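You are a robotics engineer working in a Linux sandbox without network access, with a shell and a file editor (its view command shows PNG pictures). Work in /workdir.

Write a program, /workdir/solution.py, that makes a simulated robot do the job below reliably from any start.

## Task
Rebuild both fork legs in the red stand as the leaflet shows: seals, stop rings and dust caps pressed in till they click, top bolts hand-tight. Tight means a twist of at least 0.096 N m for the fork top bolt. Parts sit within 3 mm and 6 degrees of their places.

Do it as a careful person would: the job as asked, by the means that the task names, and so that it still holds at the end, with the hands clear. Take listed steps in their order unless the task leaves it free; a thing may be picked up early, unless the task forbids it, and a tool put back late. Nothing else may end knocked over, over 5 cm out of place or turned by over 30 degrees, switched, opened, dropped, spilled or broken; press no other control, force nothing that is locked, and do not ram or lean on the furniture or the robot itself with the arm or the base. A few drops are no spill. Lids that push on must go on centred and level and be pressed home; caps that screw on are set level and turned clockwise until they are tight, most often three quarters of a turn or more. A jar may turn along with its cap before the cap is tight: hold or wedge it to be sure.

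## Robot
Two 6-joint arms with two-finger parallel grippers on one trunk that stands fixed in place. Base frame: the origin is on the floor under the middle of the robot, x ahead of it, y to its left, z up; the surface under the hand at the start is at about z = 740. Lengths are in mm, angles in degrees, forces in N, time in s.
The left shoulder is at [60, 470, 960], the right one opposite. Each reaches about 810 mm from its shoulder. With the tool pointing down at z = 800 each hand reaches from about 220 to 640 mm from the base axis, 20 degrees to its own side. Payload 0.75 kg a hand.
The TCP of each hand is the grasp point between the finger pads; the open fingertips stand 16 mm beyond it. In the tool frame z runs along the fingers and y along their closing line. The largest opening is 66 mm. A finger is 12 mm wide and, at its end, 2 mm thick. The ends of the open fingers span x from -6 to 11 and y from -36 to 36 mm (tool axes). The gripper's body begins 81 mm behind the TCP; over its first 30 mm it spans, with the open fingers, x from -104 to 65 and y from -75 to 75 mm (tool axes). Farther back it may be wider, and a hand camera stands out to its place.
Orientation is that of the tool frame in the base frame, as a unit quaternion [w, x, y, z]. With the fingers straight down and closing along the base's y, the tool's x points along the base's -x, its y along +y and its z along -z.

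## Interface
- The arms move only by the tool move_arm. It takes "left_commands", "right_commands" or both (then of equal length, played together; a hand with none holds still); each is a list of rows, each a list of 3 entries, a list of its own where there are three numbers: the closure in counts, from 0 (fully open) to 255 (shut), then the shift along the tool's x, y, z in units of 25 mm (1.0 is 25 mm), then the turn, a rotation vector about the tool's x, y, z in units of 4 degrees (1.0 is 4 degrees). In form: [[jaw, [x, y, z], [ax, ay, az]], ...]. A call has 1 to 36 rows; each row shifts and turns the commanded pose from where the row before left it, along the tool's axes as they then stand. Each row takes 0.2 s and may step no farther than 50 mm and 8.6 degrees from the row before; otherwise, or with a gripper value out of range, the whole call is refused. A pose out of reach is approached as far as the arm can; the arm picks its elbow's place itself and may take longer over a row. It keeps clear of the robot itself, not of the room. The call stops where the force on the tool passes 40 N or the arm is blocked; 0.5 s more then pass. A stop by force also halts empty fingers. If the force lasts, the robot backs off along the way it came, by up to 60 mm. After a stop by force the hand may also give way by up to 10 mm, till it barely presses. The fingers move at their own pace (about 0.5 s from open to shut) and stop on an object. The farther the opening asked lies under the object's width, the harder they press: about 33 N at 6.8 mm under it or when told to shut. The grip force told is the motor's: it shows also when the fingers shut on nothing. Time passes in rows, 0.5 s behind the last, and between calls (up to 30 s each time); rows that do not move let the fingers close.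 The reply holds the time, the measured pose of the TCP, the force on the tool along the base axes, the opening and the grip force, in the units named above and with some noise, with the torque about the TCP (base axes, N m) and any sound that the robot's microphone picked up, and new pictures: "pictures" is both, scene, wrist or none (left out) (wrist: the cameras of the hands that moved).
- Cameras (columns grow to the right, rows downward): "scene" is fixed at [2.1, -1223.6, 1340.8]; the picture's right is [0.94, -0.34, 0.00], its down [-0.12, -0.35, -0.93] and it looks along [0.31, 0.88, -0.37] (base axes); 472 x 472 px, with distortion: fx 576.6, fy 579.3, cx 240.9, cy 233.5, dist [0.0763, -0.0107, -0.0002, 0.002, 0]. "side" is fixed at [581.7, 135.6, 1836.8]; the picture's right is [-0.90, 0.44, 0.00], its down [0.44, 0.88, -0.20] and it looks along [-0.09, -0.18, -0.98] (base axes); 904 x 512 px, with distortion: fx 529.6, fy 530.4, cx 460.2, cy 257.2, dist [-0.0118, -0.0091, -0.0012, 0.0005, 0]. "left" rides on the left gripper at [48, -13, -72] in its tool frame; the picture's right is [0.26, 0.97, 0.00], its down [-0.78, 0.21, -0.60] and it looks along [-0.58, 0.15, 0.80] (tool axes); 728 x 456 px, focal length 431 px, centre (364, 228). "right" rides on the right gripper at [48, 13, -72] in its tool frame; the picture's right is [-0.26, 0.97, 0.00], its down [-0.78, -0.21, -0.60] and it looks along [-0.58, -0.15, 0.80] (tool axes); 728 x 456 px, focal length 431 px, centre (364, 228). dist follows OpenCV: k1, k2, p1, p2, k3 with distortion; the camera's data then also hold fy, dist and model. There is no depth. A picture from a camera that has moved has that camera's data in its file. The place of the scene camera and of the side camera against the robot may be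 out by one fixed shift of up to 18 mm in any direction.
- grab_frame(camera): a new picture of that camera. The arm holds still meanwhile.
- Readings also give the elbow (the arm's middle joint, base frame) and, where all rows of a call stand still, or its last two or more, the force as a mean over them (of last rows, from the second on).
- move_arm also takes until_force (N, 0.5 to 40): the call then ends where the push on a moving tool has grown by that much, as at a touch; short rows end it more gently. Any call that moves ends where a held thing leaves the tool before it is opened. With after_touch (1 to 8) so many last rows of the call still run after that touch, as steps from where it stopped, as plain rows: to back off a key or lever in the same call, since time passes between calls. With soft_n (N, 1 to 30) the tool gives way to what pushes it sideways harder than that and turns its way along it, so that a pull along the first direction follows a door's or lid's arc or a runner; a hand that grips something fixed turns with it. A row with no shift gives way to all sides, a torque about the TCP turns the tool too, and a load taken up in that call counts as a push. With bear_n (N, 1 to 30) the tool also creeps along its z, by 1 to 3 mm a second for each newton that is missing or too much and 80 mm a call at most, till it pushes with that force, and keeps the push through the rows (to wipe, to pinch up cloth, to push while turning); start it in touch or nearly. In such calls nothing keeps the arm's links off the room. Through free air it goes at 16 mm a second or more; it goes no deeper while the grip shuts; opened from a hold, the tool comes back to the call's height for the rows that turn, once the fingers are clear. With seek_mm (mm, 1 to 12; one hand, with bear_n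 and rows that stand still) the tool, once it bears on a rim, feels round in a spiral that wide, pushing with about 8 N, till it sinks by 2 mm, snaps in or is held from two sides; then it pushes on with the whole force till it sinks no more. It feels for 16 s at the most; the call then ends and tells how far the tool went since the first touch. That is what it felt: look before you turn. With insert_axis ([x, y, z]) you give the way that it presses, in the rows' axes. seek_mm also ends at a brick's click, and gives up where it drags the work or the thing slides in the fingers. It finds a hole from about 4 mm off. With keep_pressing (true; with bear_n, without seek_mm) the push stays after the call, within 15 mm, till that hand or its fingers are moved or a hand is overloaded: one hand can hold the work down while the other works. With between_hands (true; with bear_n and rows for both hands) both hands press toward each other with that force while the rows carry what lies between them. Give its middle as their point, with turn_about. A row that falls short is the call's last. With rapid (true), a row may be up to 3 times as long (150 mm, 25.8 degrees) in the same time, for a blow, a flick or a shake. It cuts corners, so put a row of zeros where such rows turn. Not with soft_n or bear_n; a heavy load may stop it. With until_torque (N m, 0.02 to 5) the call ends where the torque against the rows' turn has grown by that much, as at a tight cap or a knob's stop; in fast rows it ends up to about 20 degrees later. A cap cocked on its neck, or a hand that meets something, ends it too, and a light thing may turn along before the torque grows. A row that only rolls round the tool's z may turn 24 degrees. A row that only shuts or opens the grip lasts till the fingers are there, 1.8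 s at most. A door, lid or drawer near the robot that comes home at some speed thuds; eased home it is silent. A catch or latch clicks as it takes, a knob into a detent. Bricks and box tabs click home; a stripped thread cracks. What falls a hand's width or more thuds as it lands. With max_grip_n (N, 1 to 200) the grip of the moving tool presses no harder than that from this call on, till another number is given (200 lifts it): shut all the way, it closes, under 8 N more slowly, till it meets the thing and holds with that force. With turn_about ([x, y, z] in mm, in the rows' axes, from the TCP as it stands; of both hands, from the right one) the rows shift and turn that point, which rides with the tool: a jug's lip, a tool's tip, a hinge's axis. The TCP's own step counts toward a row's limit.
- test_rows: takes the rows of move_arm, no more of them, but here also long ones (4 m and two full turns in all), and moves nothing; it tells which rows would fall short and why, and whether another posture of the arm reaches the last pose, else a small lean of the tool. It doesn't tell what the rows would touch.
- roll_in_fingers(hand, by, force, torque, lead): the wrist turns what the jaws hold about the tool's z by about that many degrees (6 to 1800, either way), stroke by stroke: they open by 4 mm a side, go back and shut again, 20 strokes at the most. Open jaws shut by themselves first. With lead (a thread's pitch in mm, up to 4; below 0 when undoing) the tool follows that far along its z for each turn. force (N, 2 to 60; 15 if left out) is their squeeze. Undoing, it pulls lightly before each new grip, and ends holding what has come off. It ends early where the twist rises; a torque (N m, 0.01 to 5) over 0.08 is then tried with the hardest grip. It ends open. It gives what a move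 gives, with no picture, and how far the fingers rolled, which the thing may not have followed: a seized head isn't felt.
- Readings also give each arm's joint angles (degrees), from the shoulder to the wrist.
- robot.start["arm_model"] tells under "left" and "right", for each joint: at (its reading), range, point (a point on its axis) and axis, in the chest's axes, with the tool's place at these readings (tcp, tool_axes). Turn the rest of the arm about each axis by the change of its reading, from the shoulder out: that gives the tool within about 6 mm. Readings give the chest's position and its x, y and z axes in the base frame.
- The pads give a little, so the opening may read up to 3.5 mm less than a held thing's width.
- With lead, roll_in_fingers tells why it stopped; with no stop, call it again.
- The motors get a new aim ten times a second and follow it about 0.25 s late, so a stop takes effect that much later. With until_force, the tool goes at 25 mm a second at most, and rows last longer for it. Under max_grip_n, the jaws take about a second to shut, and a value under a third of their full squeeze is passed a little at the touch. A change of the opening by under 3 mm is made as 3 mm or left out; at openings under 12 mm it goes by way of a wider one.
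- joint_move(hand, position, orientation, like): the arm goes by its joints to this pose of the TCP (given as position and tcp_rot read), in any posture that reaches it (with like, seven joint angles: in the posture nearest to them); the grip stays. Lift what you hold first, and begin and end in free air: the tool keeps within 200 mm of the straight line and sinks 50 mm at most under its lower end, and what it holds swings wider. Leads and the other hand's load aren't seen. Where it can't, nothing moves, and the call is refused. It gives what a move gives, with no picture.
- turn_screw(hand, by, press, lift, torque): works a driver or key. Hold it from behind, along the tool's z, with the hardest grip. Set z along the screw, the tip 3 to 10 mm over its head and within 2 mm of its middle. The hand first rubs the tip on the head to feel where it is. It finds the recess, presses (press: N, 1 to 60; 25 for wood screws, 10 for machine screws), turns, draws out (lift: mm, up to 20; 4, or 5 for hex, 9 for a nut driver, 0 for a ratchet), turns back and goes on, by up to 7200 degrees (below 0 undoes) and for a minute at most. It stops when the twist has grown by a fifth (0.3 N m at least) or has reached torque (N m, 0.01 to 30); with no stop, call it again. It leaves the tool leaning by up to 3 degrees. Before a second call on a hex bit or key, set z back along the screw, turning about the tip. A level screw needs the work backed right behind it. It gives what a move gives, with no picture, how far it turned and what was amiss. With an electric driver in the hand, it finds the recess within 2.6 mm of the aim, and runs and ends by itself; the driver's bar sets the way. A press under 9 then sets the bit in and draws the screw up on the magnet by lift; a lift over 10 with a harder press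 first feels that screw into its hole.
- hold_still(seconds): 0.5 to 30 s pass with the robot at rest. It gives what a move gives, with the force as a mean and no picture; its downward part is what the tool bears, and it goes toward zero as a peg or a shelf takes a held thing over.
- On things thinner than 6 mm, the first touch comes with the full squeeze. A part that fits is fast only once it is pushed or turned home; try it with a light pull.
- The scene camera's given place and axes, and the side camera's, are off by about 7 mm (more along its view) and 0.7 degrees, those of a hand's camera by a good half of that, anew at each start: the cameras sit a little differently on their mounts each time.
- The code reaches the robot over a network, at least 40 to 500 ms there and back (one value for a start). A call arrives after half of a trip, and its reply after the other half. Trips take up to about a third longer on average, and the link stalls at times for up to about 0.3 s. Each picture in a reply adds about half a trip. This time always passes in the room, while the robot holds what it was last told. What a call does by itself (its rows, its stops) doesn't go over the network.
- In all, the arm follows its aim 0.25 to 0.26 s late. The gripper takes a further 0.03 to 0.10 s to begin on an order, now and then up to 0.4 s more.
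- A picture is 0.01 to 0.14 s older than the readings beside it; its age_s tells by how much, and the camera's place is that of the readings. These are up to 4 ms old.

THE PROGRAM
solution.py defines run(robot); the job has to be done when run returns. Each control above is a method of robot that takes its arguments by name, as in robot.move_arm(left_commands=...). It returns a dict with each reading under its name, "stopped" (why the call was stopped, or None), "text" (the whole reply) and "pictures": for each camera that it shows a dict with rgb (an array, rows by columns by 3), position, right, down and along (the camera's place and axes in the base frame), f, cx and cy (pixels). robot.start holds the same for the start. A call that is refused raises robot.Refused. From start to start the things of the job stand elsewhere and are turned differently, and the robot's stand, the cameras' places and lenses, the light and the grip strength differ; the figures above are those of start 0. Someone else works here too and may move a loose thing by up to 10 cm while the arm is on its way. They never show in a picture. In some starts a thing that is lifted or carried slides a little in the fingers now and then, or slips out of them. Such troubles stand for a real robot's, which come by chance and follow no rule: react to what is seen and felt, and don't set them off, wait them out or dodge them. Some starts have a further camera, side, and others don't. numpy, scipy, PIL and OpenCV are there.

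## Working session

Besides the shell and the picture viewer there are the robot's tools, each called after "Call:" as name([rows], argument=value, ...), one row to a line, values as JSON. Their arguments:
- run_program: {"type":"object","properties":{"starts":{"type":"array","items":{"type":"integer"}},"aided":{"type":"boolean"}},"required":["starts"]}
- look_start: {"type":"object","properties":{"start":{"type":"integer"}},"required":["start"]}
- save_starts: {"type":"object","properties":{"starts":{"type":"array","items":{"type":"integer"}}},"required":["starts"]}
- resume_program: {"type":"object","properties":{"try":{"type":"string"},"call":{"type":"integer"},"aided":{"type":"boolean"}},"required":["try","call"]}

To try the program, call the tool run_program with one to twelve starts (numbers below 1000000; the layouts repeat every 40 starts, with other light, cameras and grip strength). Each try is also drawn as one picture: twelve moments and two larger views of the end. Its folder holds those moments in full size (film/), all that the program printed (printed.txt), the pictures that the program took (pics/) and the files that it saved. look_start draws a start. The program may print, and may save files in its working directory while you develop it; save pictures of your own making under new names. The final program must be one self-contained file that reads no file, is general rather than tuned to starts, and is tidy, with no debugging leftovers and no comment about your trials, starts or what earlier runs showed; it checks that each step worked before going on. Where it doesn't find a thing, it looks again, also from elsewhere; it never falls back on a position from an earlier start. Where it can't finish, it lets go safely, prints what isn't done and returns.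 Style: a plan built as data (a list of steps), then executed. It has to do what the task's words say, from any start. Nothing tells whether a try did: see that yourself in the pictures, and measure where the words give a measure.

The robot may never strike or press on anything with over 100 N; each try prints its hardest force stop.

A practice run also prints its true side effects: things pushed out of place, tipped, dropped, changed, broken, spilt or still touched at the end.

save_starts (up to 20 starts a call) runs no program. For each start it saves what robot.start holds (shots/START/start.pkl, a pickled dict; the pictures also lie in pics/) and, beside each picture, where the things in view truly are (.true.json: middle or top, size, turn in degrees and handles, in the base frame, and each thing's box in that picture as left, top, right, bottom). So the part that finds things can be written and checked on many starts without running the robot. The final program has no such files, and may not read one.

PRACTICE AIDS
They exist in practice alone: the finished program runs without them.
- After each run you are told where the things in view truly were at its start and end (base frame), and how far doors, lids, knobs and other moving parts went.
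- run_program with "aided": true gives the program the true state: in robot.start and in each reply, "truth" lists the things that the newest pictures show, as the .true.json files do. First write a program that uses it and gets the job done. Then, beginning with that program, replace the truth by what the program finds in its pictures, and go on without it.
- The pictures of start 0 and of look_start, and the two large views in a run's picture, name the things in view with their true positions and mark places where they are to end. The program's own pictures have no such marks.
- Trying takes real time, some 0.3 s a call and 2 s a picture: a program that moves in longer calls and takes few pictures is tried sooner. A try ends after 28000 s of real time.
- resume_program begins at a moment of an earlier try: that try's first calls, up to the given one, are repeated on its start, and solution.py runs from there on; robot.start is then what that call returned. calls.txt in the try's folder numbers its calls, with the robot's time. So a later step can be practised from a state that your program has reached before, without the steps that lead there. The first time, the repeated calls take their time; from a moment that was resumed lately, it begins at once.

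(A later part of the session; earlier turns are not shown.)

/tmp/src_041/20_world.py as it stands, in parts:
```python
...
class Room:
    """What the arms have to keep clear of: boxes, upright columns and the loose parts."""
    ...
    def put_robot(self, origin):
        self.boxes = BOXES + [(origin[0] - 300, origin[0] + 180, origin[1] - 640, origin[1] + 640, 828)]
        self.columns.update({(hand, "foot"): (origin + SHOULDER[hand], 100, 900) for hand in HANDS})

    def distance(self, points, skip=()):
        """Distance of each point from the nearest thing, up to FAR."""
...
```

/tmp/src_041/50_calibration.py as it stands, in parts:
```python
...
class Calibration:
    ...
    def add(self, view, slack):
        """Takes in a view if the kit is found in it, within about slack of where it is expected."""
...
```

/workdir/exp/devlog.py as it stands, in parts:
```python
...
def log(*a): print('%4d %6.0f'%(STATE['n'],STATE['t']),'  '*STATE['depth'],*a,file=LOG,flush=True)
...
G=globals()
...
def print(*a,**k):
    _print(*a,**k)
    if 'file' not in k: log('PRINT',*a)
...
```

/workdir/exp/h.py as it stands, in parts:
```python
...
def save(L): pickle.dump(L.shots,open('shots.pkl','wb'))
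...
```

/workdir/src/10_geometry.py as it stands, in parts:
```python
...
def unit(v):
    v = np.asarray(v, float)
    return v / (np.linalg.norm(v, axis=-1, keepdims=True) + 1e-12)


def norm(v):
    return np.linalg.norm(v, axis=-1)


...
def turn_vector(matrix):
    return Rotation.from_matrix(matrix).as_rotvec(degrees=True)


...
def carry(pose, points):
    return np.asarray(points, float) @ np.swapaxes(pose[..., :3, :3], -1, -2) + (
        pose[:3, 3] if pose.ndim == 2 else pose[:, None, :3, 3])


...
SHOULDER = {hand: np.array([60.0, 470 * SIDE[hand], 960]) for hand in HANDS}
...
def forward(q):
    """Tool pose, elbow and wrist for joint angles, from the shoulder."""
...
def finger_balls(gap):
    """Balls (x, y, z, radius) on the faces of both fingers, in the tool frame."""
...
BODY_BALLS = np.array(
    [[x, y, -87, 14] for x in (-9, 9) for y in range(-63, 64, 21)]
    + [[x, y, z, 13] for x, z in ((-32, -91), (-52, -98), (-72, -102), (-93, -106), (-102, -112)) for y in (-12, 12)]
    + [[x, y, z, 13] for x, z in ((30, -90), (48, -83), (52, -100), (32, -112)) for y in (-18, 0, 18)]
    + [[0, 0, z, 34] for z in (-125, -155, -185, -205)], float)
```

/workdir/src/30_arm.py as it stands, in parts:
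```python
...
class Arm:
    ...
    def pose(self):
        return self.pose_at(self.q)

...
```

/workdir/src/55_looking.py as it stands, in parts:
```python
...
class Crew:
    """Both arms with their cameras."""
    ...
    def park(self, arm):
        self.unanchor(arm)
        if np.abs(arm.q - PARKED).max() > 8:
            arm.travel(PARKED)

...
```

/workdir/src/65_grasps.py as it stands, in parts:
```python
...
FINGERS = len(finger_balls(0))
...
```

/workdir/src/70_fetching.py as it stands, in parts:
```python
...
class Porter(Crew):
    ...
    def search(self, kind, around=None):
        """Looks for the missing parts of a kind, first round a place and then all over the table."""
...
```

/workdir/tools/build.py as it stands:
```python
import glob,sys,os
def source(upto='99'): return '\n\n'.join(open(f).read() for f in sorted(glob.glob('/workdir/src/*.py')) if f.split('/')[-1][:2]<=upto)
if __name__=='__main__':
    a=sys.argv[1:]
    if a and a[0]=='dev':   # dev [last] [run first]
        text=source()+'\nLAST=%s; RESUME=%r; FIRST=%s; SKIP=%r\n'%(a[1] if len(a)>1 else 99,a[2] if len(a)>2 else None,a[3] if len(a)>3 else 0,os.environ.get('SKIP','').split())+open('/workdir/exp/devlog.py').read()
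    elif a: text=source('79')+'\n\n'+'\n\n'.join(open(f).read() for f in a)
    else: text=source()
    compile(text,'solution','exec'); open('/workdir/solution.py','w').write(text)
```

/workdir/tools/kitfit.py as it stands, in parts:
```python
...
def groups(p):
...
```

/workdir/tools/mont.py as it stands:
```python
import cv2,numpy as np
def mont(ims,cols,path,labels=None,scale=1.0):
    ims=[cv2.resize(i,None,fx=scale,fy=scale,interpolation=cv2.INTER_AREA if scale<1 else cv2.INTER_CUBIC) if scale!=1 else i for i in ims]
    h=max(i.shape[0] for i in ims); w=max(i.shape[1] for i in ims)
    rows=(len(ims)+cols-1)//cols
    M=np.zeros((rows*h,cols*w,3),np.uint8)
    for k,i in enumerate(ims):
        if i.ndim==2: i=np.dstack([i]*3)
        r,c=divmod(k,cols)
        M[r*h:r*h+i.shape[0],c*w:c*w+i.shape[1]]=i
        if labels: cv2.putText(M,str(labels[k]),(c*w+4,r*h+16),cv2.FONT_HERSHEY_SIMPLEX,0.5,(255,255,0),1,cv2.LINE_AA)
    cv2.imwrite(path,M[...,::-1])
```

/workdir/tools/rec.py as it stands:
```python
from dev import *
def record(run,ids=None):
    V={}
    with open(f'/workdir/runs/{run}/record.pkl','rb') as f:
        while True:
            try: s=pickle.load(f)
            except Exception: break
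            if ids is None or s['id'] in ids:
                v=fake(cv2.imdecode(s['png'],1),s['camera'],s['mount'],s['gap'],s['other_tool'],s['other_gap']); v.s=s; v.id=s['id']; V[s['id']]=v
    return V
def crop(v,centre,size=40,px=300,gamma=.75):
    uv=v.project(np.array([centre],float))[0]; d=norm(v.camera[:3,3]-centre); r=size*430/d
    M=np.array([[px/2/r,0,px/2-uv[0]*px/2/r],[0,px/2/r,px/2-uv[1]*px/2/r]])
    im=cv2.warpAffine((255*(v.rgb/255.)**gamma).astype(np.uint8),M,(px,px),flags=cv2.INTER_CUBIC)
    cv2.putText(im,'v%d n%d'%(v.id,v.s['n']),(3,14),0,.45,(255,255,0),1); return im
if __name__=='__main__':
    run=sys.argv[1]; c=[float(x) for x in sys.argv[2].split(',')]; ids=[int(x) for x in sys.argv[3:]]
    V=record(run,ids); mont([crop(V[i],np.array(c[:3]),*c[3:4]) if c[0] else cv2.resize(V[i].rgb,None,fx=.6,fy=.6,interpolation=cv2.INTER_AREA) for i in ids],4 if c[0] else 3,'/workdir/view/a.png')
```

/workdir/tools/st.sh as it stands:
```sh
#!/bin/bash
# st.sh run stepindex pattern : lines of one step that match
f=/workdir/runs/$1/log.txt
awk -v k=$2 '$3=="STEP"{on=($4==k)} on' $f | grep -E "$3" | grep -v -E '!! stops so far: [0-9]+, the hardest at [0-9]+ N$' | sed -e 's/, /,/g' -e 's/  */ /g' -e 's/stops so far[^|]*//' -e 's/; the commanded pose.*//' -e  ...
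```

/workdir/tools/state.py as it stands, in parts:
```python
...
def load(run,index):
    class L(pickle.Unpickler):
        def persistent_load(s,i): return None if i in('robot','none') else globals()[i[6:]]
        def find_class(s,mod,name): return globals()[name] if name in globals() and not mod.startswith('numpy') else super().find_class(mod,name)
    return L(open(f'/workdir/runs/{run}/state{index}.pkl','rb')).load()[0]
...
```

```bash
cd /workdir; for sk in 0/14 1/5 7/5 7/14 15/5 19/5 25/14; do s=${sk%/*}; k=${sk#*/}; echo "== $sk"; W=175 tools/st.sh 042_start$s $k 'plan_pick|PRINT|set_gap.* 0.00|find_in_hand|< enter|DONE' | sed -e 's/plan_pick.*-> //' -e 's/find_in_hand [a-z]* -> //' -e 's/PRINT.*: /P:/' -e 's/ tip \[[^]]*\]//' -e 's/held \[[^]]*\]//' -e 's/TRUE \[[^]]*\]//' -e 's/set_gap [a-z]* 0.00 //' | cut -d' ' -f2- | head -9 | cut -c1-44 | tr '\n' ';'; echo; done; awk '$3=="STEP"{on=($4==5)} on' runs/042_start7/log.txt | grep -E 'glide|set_gap|fit \(' | sed -n 4,9p | sed -e 's/  */ /g' -e 's/, /,/g' | cut -c1-190
```

```text
== 0/14
 cost 0 gap 37 tilt 62 roll 180; gap 19.3 force 33.3; True ^[-0.1,-57.2,3.6]  tilt 90; True ^[3.1,1.7]  tilt 4; True ^[-0,0.2]  tilt 0; True ^[-0.3,0.5]  tilt 1; True ^[0.1,-0.7]  tilt 0; < enter -> True; DONE 14 right damper;
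== 1/5
 cost 0 gap 37 tilt 62 roll 180; gap 19.5 force 32.9; True ^[0.4,-57.3,1.8]  tilt 90; True ^[2.3,0.7]  tilt 3; True ^[0.4,0.1]  tilt 1; True ^[0,-0.4]  tilt 0; True ^[-0,-0.4]  tilt 0; True ^[0.2,-0]  tilt 1; < enter -> True;
== 7/5
 cost 0 gap 37 tilt 62 roll 180; gap 19.4 force 33; True ^[0.6,-57.3,-0.1]  tilt 90; True ^[-0.1,-57.3,0.3]  tilt 90; P:the damper sits in the hand so that it ca; cost 0.7 gap 37 tilt 66 roll 180; gap 19.4 force 33.4; True ^[-0.2,-57.2,3.5]  tilt 90; True ^[-1.6,-57.2,-3.1]  tilt 93;
== 7/14
 cost 0.1 gap 37 tilt 62 roll 180; gap 19.4 force 33.1; True ^[0.2,57.3,-1.2]  tilt 90; True ^[-0.2,0.4]  tilt 0; True ^[-0.1,-0.4]  tilt 0; True ^[0.3,-0.4]  tilt 0; True ^[1,-1.2]  tilt 0; < enter -> True; DONE 14 left damper;
== 15/5
 cost 0 gap 37 tilt 62 roll 180; gap 19.4 force 33.1; True ^[-0.7,-57.2,2.3]  tilt 90; True ^[2.1,2.6]  tilt 3; True ^[0,-0]  tilt 0; True ^[-0.1,0.1]  tilt 1; True ^[-0.1,-0.2]  tilt 0; < enter -> True; DONE 5 right damper;
== 19/5
 cost 0 gap 37 tilt 62 roll 180; gap 19.4 force 33.2; True ^[-0,57.2,2.9]  tilt 90; True ^[1.1,-3.3]  tilt 3; True ^[-0.2,-0.3]  tilt 0; True ^[-0.3,-0.2]  tilt 0; True ^[-0.1,-0.1]  tilt 0; True ^[-8.1,27.4,49.7]  tilt 0; < enter -> False;
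== 25/14
 cost 0 gap 37 tilt 62 roll 180; gap 19.4 force 32.5; True ^[-1.6,57.2,2.1]  tilt 91; True ^[0.6,-3.3]  tilt 4; P:the force on the tool passed its limit at; True ^[1.2,0.3]  tilt 1; True ^[0.3,-0.2]  tilt 2; True ^[1.1,0.1]  tilt 1; True ^[1.3,0.8]  tilt 2;
 542 1525 fit (v203) damper moved [-0.2,0.4,-0.0] turn 0.2 share 0.71 221
 542 1525 refit (v203) damper -> (damper@[393.3,-180.1,760.5]^[0.4,-57.3,0.1] 0.72) TRUE [394.0,-180.0,761.0] tilt 90 yaw 180.0
 543 1529 glide right -> None miss [1.6,4.5,1.5] | q [16,26,121,52,35,-117] gap 35.7/0.1 F [0,1,-2]
 549 1541 set_gap right 0.00 -> None gap 19.4 force 33.0
 550 1544 glide right -> None miss [-0.4,-0.6,-1.5] | q [16,19,122,45,39,-109] gap 19.4/32.6 F [0,2,-3] held [392.1,-180.8,804.1]^[1.3,-57.3,0.1]
 551 1546 fit (v204) damper moved [0.7,0.3,0.3] turn 0.8 share 0.81 196
```

```bash
cd /workdir; awk '$1==$1' runs/042_start19/log.txt | awk '$3=="STEP"{on=($4==5)} on' | grep -B9 -m1 '< enter' | grep -E 'fit \(' | sed -e 's/  */ /g' -e 's/, /,/g' | cut -c1-100; n=$(grep -m1 'driver is no longer' runs/042_start1/log.txt | awk '{print $1}'); W=165 tools/st.sh 042_start1 10 'plan_pick|PRINT|set_gap|refit|find_in|!!|glide|dip|push' | awk -v n=$n '$1>=n-8 && $1<=n' | tail -9
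```

```text
1213 3205 fit (v444) tube top moved [0.2,-0.2,0.1] turn 0.0 share 0.67 66
1213 3205 fit (v445) tube top moved [0.1,0.2,-0.1] turn 0.0 share 0.77 118
1213 3205 fit (v444 v445) damper moved [-0.3,1.5,0.5] turn 1.3 share 0.60 170
1213 3205 fit (v444 v445) damper moved [0.3,-2.7,2.3] turn 1.0 share 0.53 93
1213 3205 fit (v444 v445) damper moved [0.8,-3.4,-2.3] turn 1.9 share 0.57 96
1160  refit (v418) driver -> (driver@[334.4,-3.6,780.9]^[0.8,-0.6] 0.94)
1161  !! left hand out of reach,approached as far as the arm can: row 4 (row 4: the arm would meet the robot's body; short by 7 mm and 0 degrees)
1161  glide left miss [-11.2,7.6,28.9] gap 51.9/0 F [-4,16,12]
1162  refit (v419) driver -> (driver@[334.5,-3.6,780.9]^[0.7,-0.6] 0.92)
1163  !! left hand out of reach,approached as far as the arm can: row 5 (row 5: the arm would meet the robot's body; short by 3 mm and 0 degrees)
1163  glide left miss [-22.8,17.8,55.5] gap 51.9/0 F [-6,14,12]
1167  set_gap left 0.00 gap 0 force 24.3
1167  PRINT left leg,oil seal pressed till it clicks: the driver is no longer in the left hand
```

```bash
cd /workdir/tools; cat > /tmp/t4.py <<'E'
import sys,re,glob; sys.path.insert(0,'/workdir/tools')
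from dev import *
import collections
seen=set(); kinds=collections.Counter()
for f in sorted(glob.glob('/workdir/runs/042*/log.txt')):
    L=open(f).read().split('\n')
    for i,l in enumerate(L):
        if 'out of reach' in l:
            why=re.search(r'row \d+: ([^;]*)',l).group(1); kinds[why]+=1; hand=re.search(r'(left|right) hand out',l).group(1)
            if 'body' in why or 'other' in why:
                for m in L[i+1:i+2]:
                    g=re.search(r'(travel|glide) %s.*q \[([^]]*)\]'%hand,m)
                    if g:
                        q=np.array(eval(g.group(2)),float); key=(f,tuple((q/8).round()))
                        if key in seen: continue
                        seen.add(key); pose,el,wr=forward(q); S=SHOULDER[hand]; b=carry(pose,BODY_BALLS[:,:3])+S; k=(b[:,0]-BODY_BALLS[:,3]).argmin()
                        print(f[14:25],l.split()[0],hand[0],g.group(1),q.astype(int),'wrist',(wr+S).round(),'tcp',(pose[:3,3]+S).round(),'minx',b[k].round(),re.search(r'short by \d+',l).group(0))
print(kinds)
E
OMP_NUM_THREADS=1 timeout 250 python3 /tmp/t4.py | cut -c1-190 | tail -22
```

```text
042_start1/ 1161 l glide [-74  40  86  62  30  97] wrist [193.   7. 975.] tcp [308. -77. 835.] minx [190.   9. 979.] short by 7
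042_start15 1208 r travel [ 118   21   45 -127   56  -56] wrist [-145.  -84. 1341.] tcp [ -58.   33. 1477.] minx [-148.  -87. 1337.] short by 16
042_start15 1460 r travel [ 80   9 144 -76  65 -21] wrist [ 102. -231.  980.] tcp [ 275. -262.  885.] minx [  98. -230.  982.] short by 7
042_start25 765 r travel [ 82 -75 169 -85 119 174] wrist [  63. -445. 1075.] tcp [ 222. -566. 1066.] minx [  59. -442. 1075.] short by 7
042_start25 779 r travel [ 82 -76 169 -85 119 174] wrist [  63. -447. 1075.] tcp [ 222. -568. 1065.] minx [  59. -444. 1075.] short by 15
042_start5/ 505 l travel [-58 -18 146  38  72  53] wrist [ 166.  300. 1079.] tcp [242. 399. 923.] minx [139. 290. 947.] short by 4
042_start7/ 881 r travel [ 49 -17 112  -4  75 -25] wrist [ 236. -267. 1238.] tcp [ 269. -250. 1042.] minx [ 192. -249. 1118.] short by 21
042_start7/ 910 r travel [175 -20 142  -1 105 -43] wrist [-147. -452. 1103.] tcp [  -2. -461.  967.] minx [-151. -452. 1107.] short by 4
Counter({'joint 6 at its end (1 is at the shoulder)': 39, "the arm would meet the robot's body": 20, 'joint 4 at its end (1 is at the shoulder)': 19, 'the arm is stretched': 18, 'joint 5 at 
```

```bash
cd /workdir; ls runs/042_start1/film | head -20; python3 -c "
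from PIL import Image
a=Image.open('start0/pics/000_side.png').convert('RGB'); b=Image.open('shots/1/pics/000_scene.png').convert('RGB') if __import__('os').path.exists('shots/1/pics/000_scene.png') else a
a=Image.open('shots/0/pics/000_side.png').convert('RGB')
im=Image.new('RGB',(904+472,512)); im.paste(a,(0,0)); im.paste(b,(904,0)); im.save('view/a.png')"
```

```text
00_0s.png
01_88s.png
02_155s.png
03_358s.png
04_553s.png
05_968s.png
06_1197s.png
07_1638s.png
08_2024s.png
09_2763s.png
10_3224s.png
11_3669s.png
```

View /workdir/view/a.png

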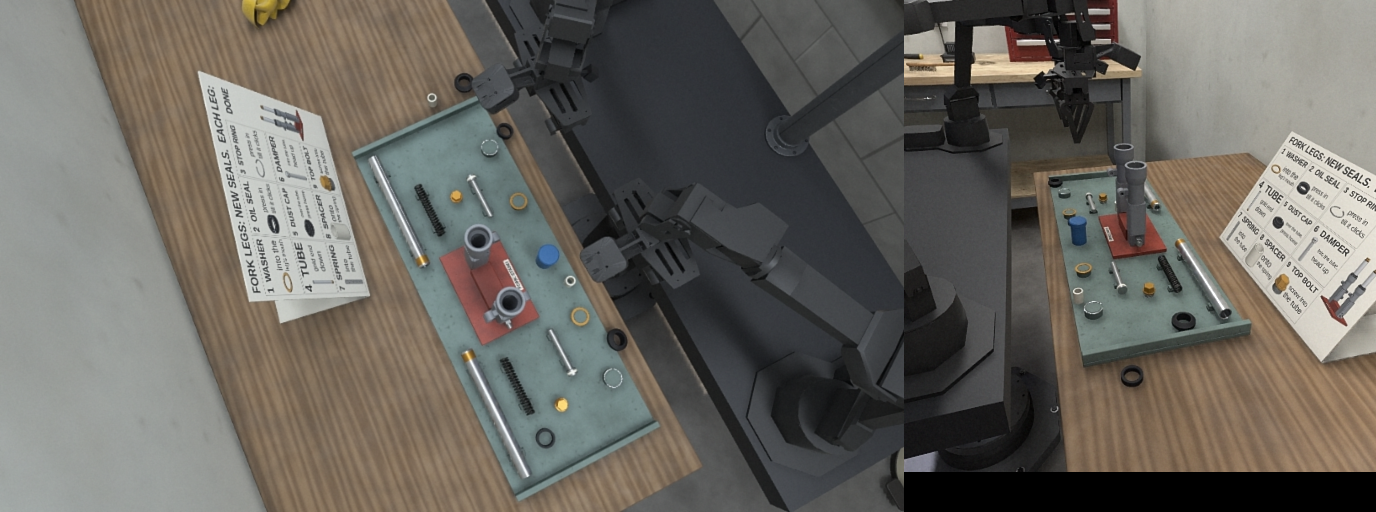

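```bash
cd /workdir; cat > exp/body.py <<'E'
import pickle
def run(robot):
    crew=Crew(robot); arm=crew.arms['left']
    for a in crew.arms.values(): crew.park(a)
    rng=np.random.default_rng(int(robot.start['left_position'][0]*10)); out=[]
    while len(out)<330:
        q=rng.uniform([-120,-40,40,-120,15,-160],[60,66,165,120,118,160]); pose,el,wr=forward(q); S=SHOULDER['left']; t=pose[:3,3]+S; w=wr+S
        if min(t[0],w[0])>260 or t[0]<60 or t[2]<750 or t[2]>1350 or t[1]<-200 or t[1]>650 or pose[2,2]>0.2: continue
        if wr[:2]@[np.cos(np.radians(q[0])),np.sin(np.radians(q[0]))]<100: continue
        path=np.linspace(arm.q,q,37)[1:]; rows=[]; p=arm.command
        for g in forward(path)[0]:
            rows.append([0,((g[:3,3]-p[:3,3])@p[:3,:3]/25).tolist(),(turn_vector(p[:3,:3].T@g[:3,:3])/4).tolist()]); p=g
        try: r=robot.test_rows(left_commands=rows); text=r['text'] if isinstance(r,dict) else str(r)
        except robot.Refused as e: text='REFUSED %s'%e
        out.append((path,text))
    pickle.dump(out,open('body.pkl','wb'))
E
python3 tools/build.py exp/body.py
```

```text
(no output)
```

Call:
run_program(starts=[1])

```text
start 1: the program ran to its end; ended at 54 s after 332 calls; force stops 0; side effects: none; picture: runs/043_start1/film.png
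truly, at the start (base frame, mm): backing washer middle [327.0, 35.0, 764.0], turned -90.0 degrees; chrome fork tube middle [564.0, 125.0, 768.0], turned 0.0 degrees; damper rod middle [394.0, 80.0, 761.0], turned 0.0 degrees; short fork spring middle [504.0, 100.0, 764.0], turned 0.0 degrees; spring spacer middle [464.0, 41.0, 762.0], turned -145.0 degrees; backing washer middle [327.0, -235.0, 764.0], turned -90.0 degrees; chrome fork tube middle [564.0, -325.0, 768.0], turned -180.0 degrees; damper rod middle [394.0, -280.0, 761.0], turned 180.0 degrees; short fork spring middle [504.0, -300.0, 764.0], turned 180.0 degrees; spring spacer middle [304.0, -325.0, 762.0], turned 12.0 degrees; fork oil seal middle [336.0, -6.0, 754.0], turned 86.0 degrees; wire stop ring middle [327.0, 170.0, 764.0], turned -90.0 degrees; fork dust cap middle [308.0, 255.0, 757.0], turned 61.0 degrees; fork top bolt middle [431.0, 99.0, 761.0], turned 78.0 degrees; fork oil seal middle [364.0, -532.0, 745.0], turned 53.0 degrees; wire stop ring middle [327.0, -370.0, 764.0], turned -90.0 degrees
truly, at the end (base frame, mm): backing washer middle [327.0, 35.0, 764.0], turned -90.0 degrees; chrome fork tube middle [564.0, 125.0, 768.0], turned 0.0 degrees; damper rod middle [394.0, 80.0, 761.0], turned 0.0 degrees; short fork spring middle [504.0, 100.0, 764.0], turned 0.0 degrees; spring spacer middle [464.0, 41.0, 762.0], turned -145.0 degrees; backing washer middle [327.0, -235.0, 764.0], turned -90.0 degrees; chrome fork tube middle [564.0, -325.0, 768.0], turned -180.0 degrees; damper rod middle [394.0, -280.0, 761.0], turned 180.0 degrees; short fork spring middle [504.0, -300.0, 764.0], turned 180.0 degrees; spring spacer middle [304.0, -325.0, 762.0], turned 12.0 degrees;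 fork oil seal middle [336.0, -6.0, 754.0], turned 86.0 degrees; wire stop ring middle [327.0, 170.0, 764.0], turned -90.0 degrees; fork dust cap middle [308.0, 255.0, 757.0], turned 61.0 degrees; fork top bolt middle [431.0, 99.0, 761.0], turned 78.0 degrees; fork oil seal middle [364.0, -532.0, 745.0], turned 53.0 degrees; wire stop ring middle [327.0, -370.0, 764.0], turned -90.0 degrees
```

```bash
cd /workdir/tools; cat > /tmp/t5.py <<'E'
import sys,re; sys.path.insert(0,'/workdir/tools')
from dev import *
import collections
D=pickle.load(open('/workdir/runs/043_start1/body.pkl','rb')); S=SHOULDER['left']; C=collections.Counter(); bad=[]; good=[]
print(next(t for p,t in D if 'body' in t)[:420])
for path,t in D:
    m=re.search(r'[Rr]ow (\d+)[^:]*: ([^;]*)',t); C[m.group(2)[:40] if m else t[:40]]+=1
    if m and 'body' in m.group(2): k=int(m.group(1))-1; bad.append(path[k]); good+=list(path[:max(k-1,0)])
    elif not m and 'REFUSED' not in t: good+=list(path)
print(C.most_common(5)); pickle.dump((np.array(bad),np.array(good)),open('/tmp/body.pkl','wb'))
r=Room(); r.put_robot(np.zeros(3)); r.boxes=r.boxes[-1:]; r.columns={k:v for k,v in r.columns.items() if k[1]=='foot'}
def balls(q):
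    pose,el,wr=forward(q); hand=np.vstack([finger_balls(66),BODY_BALLS]); return carry(pose,hand[:,:3])+S,hand[:,3],el+S,wr+S,pose[:3,3]+S
n=0
for q in bad:
    c,rad,el,wr,t=balls(q); cl=(r.distance(c)-rad).min()
    if cl>25 and n<16: n+=1; print(q.astype(int),'w',wr.astype(int),'t',t.astype(int),'cl %.0f'%cl)
print(len(bad),sum((r.distance(balls(q)[0])-balls(q)[1]).min()>25 for q in bad))
E
OMP_NUM_THREADS=1 timeout 250 python3 /tmp/t5.py | cut -c1-420
```

```text
left hand would fall short: row 28, 29, 30, 31, 32, 33, 34, 35, 36 (row 28: the arm would meet the robot's body; short by 4.0 mm and 2.0 degrees; no clear posture reaches the last pose from here)
[('every row is in reach', 227), ("the arm would meet the robot's body", 103)]
[-65 -22 143   7 102  78] w [ 141  291 1104] t [108 425 960] cl 26
103 1
```

```bash
cd /workdir/tools; cat >> /tmp/t5.py <<'E'
print('----')
bad,good=pickle.load(open('/tmp/body.pkl','rb'))
def parts(q):
    c,rad,el,wr,t=balls(q); cols=r.columns; r.columns={}; a=r.distance(c)-rad; r.columns=cols; bx=r.boxes; r.boxes=[]; b=r.distance(c)-rad; r.boxes=bx
    up=unit(el-S); s=np.clip((c-S)@up,0,300); own=(norm(c-S-s[:,None]*up)-rad)
    return a[:FINGERS].min(),a[FINGERS:].min(),b.min(),own.min()
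B=np.array([parts(q) for q in bad]); G=np.array([parts(q) for q in good[::3]])
for k,name in enumerate(['fing-plat','body-plat','foot','own']):
    w=(B[:,:3].argmin(1)==k) if k<3 else (B[:,:3].min(1)>10)
    print(name,'bad',np.sort(B[w,k])[::-1][:8].round(),'good',np.sort(G[:,k])[:8].round())
print(parts(np.array([-74,40,86,62,30,97.])),parts(np.array([-58,-18,146,38,72,53.])),parts(np.array([-80,9,144,76,65,21.])))
E
OMP_NUM_THREADS=1 timeout 250 python3 /tmp/t5.py | sed -n '/----/,$p' | sed 's/np.float[0-9]*//g'| cut -c1-300
```

```text
----
fing-plat bad [9. 4. 4. 3. 3. 2. 2. 2.] good [ 1.  2.  4.  7.  8. 10. 11. 12.]
body-plat bad [-0. -1. -3. -3. -4. -4. -5. -6.] good [-5.  0.  2.  3.  4.  6.  7.  7.]
foot bad [26. 13. 13. 13. 13. 11. 10.  9.] good [ 2.  3.  5. 14. 15. 15. 15. 16.]
own bad [121. 110. 110.  84.  64.  62.  32.] good [57. 60. 66. 70. 73. 77. 79. 83.]
((53.584861755371094), (-0.45304012298583984), (76.0), (263.06987283782854)) ((92.27362060546875), (76.0), (52.96842956542969), (113.18553037220649)) ((56.21846008300781), (6.6241455078125), (76.0), (185.70061562327442))
```

```bash
cd /workdir; f(){ n=$(grep -m1 "$3" runs/042_start$1/log.txt | awk '{print $1}'); echo "== $1 $3"; W=${6:-160} tools/st.sh 042_start$1 $2 "${5:-plan_pick|PRINT|refit|find_in|!!|glide|dip|push|travel|> set_down|set_gap}" | awk -v n=$n '$1<=n' | tail -$4; }; f 15 11 'cannot go straight' 7;  f 0 12 'no free way' 4; f 0 17 'bolt is not where' 3; f 1 8 'bolt is not where' 3; f 7 16 'spacer has not' 6 'PRINT|refit|< enter|< gauge|spot'; f 15 2 'ring is not where' 7 'PRINT|refit|spot|!!|glide'
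```

```text
== 15 cannot go straight
1444  !! left hand out of reach,approached as far as the arm can: row 31 (row 31: the arm can't take that pose from this posture; short by 9 mm and 1 degrees)
1445  !! left hand out of reach,approached as far as the arm can: row 1 (row 1: the arm can't take that pose from this posture; short by 31 mm and 4 degrees)
1445  travel left gap 34.6/33.5 F [0,2,-5] held [177.5,436.3,1633.6]^[-54.4,-11.7,-13.9] miss [89.9,-68.2,2.8,-74.5,-17.8,25.8]
1447  !! heard: pop
1447  travel right gap 65/0 F [-4,-7,-1] miss [-18.2,-10.3,22,-24,8.1,6.3]
1448  find_in_hand left -> True held [177,434.8,1634.4]^[-54.1,-11.1,-15.1] tip [205.3,440.6,1642.4]
1448  PRINT left leg,stop ring pressed till it clicks: the left arm cannot go straight to its goal
== 0 no free way
1320  plan_pick right tube@[564,-225.5,768]^[0,-57.3,0] -> cost 0.1 gap 42 tilt 62 roll 180
1320  PRINT right leg,tube in,gold end down: no free way for the right arm
== 0 bolt is not where
1538  travel right gap 38.7/0 F [3,7,-4] miss [-0.1,-0.2,-0.5,0.5,-0,-0.7]
1539  refit (v588) bolt -> (bolt@[439.3,-201.6,761.8]^[-1.2,0.6] 0.00) TRUE far
1539  PRINT right leg,top bolt hand-tight: the bolt is not where it was
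== 1 bolt is not where
904  travel right gap 38.7/0 F [0,1,-2] miss [-0,0.4,-0.1,-0,0.4,0.1]
905  refit (v348) bolt -> (bolt@[446.4,-242.9,760.7]^[-0.7,0.4] 0.00) TRUE far
905  PRINT right leg,top bolt hand-tight: the bolt is not where it was
== 7 spacer has not
1380  < gauge -> True held [464.3,60.8,1082.7]^[-0.9,0.3] tip [464.5,60.7,1069.7] TRUE [468,56,1083] tilt 1
1383  < gauge -> True held [464.9,59,1071.1]^[-0.5,-0.4] tip [465.1,59.1,1058.1] TRUE [469,54,1072] tilt 1
1383  < enter -> True
1388  refit (v487 v488) spacer -> (spacer@[466,59.5,1053.7]^[0.9,-15.1,55.3] 0.69) TRUE [468,56,1039] tilt 0
1388  refit (v487 v488) spacer -> (spacer@[465.1,59.1,1054.1]^[12.1,-7,55.6] 0.69) TRUE [468,56,1039] tilt 0
1388  PRINT left leg,spacer onto the spring: the spacer has not gone into its place
== 15 ring is not where
241  refit (v97) ring -> (ring@[327.3,-269.7,763.9]^[-0.1,-0.1] 0.67) TRUE [327,-270,764] tilt 0
242  glide right miss [0.1,0.1,-0.4] gap 51.7/0 F [1,1,-3]
249  !! stopped in row 4 (right hand): the held thing left the tool
249  PRINT right leg,stop ring pressed till it clicks: the ring is no longer in the right hand
252  spot ring 1 ['(ring@[332.8,-272.5,751.1]^[-4.1,0.4] 0.51)']
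255  refit (v99) ring -> (ring@[325.8,-271.4,751.6]^[-3.9,0.5] 0.34) TRUE [328,-271,764] tilt 0
255  PRINT right leg,stop ring pressed till it clicks: the ring is not where it was
```

```bash
cd /workdir; for sk in 25/17 7/17 0/17 1/8 15/8; do s=${sk%/*}; k=${sk#*/}; echo "== $sk $(awk -v k=$k '($3=="STEP"||$3=="DONE")&&$4==k{printf "%s ",$2}' runs/042_start$s/log.txt) $(tools/st.sh 042_start$s $k 'plan_strokes' | awk '{print $(NF-1),$NF}')"; W=250 tools/st.sh 042_start$s $k 'measure_bolt|swing' | sed -e 's/.*measure_bolt [a-z]* -> \[[^,]*,[^,]*,\([0-9.]*\)\].* yaw \(-\?[0-9]*\) *\(TRUE.*\)\?/\1/' -e 's/.*swing [a-z]* -> \(.\).* heading \(-\?[0-9]*\) gap \([0-9.]*\) tq \[[^,]*,[^,]*,\([^]]*\)\].*/\1\2 g\3 t\4|/' | tr '\n' ' ' | rev | cut -c1-300 | rev; echo; done; cd tools; OMP_NUM_THREADS=1 timeout 100 python3 rec.py 042_start0 0 588 589
```

```text
== 25/17 3008 3571  12.00 -102.00)

== 7/17 3821 4518  -18.00 -78.00)

== 0/17 4816 5478  102.00 -12.00)

== 1/8 2396 2936  78.00 -36.00)

== 15/8 2924 3481  102.00 -12.00)
bash: rev: command not found
bash: rev: command not found
bash: rev: command not found
bash: rev: command not found
bash: rev: command not found
bash: rev: command not found
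bash: rev: command not found
bash: rev: command not found
bash: rev: command not found
bash: rev: command not found
```

View /workdir/view/a.png

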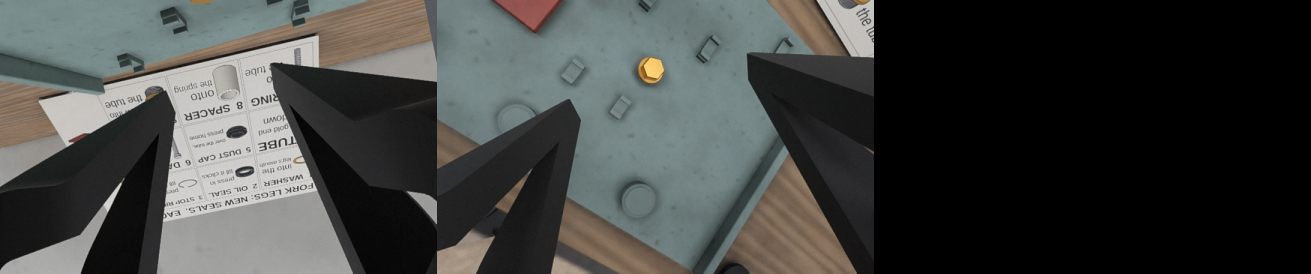

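```bash
cd /workdir; cat > tools/screw.py <<'E'
import sys,re
for run in sys.argv[1:]:
    out=[]
    for l in open(f'/workdir/runs/{run}/log.txt'):
        if ' measure_bolt ' in l: out.append(re.search(r'-> \[[^,]*, [^,]*, ([\d.]*)',l).group(1)[2:])
        elif ' swing ' in l: g=re.search(r'-> (.).* heading (-?\d+) gap ([\d.]+) tq \[[^,]*,[^,]*, ([^]]*)\]',l).groups(); out.append('%s%s g%.0f t%s|'%('T' if g[0]=='T' else '',g[1],float(g[2]),g[3].replace('0.','.')))
        elif re.search(r'(DONE|FAILED).*bolt',l): s=' '.join(out); print(run,len(out)//2,'strokes:',s[:100],'...',s[-170:]); out=[]
E
python3 tools/screw.py 042_start{25,7,0,1,15}; grep -h -A3 'start_thread' runs/042_start{25,0,1}/log.txt | grep swing | cut -c1-120
```

```text
042_start25 19 strokes: -88 g21 t-.34| 71.6 71.1 -102 g21 t.35| 71.0 -102 g21 t.29| 70.7 -101 g21 t.29| 70.5 -101 g18 t.14|  ... 18 t.25| 68.1 -102 g21 t-.3| 67.9 -102 g21 t.23| 68.1 -102 g21 t.22| 68.0 -101 g18 t-.24| 67.7 -101 g21 t.2| 66.9 -102 g19 t.61| 66.5 T-33 g18 t-.29| 66.6 T-32 g18 t-.32|
042_start7 29 strokes: -92 g21 t-.27| 72.3 72.3 -78 g18 t.33| 71.2 -78 g21 t-.11| 71.1 -78 g21 t-.31| 71.0 -78 g21 t.28| 70 ... 8 g21 t.22| 68.4 -78 g21 t-.21| 68.3 -78 g21 t.26| 68.1 -78 g21 t.06| 67.9 -78 g21 t-.28| 67.3 -78 g21 t-.02| 67.0 -78 g18 t.41| 66.8 T-48 g21 t-.21| 66.8 T-46 g21 t-.21|
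042_start0 19 strokes: 12 g21 t.19| 71.5 71.2 -12 g21 t.37| 70.8 -12 g21 t.37| 70.7 -12 g21 t.32| 70.5 -12 g21 t.12| 70.2 - ... .1 -11 g18 t-.3| 68.7 -12 g21 t.23| 68.5 -12 g18 t.27| 68.2 -12 g21 t-.3| 68.0 -12 g18 t.26| 67.7 -12 g21 t.11| 67.6 -11 g18 t.62| 67.2 T47 g18 t-.16| 67.3 T47 g18 t-.18|
042_start1 18 strokes: -1 g21 t.32| 71.2 71.2 -36 g21 t.11| 71.0 -36 g21 t.05| 70.7 -36 g21 t-.37| 70.5 -36 g21 t.11| 69.7  ... 2 -36 g18 t.26| 68.8 -36 g21 t.3| 68.0 -36 g21 t-.1| 67.8 -36 g18 t-.01| 68.0 -36 g21 t.16| 68.0 -36 g21 t-.29| 67.6 -36 g21 t.04| 67.3 T-6 g19 t-.25| 66.7 T58 g18 t-.28|
042_start15 18 strokes: -4 g21 t.35| 71.0 70.7 -11 g18 t-.17| 70.9 -12 g21 t.3| 70.6 -11 g20 t.35| 70.4 -12 g21 t-.34| 70.1  ... .1 -11 g20 t.11| 68.8 -11 g21 t.33| 68.6 -11 g20 t.32| 67.8 -12 g21 t-.3| 68.0 -12 g20 t-.04| 68.0 -12 g21 t-.35| 67.7 -11 g20 t.37| 67.4 -11 g18 t.51| 67.3 -11 g19 t.18|
1136   3107     swing left -> False heading -88 gap 20.6 tq [-0.05, 0.24, -0.34] helper gap 66.1
1575   4951     swing right -> False heading 12 gap 21.0 tq [0.15, -0.02, 0.19] helper gap 65.5
 939   2508     swing right -> False heading -1 gap 21.0 tq [0.33, -0.23, 0.32] helper gap 66.0
```

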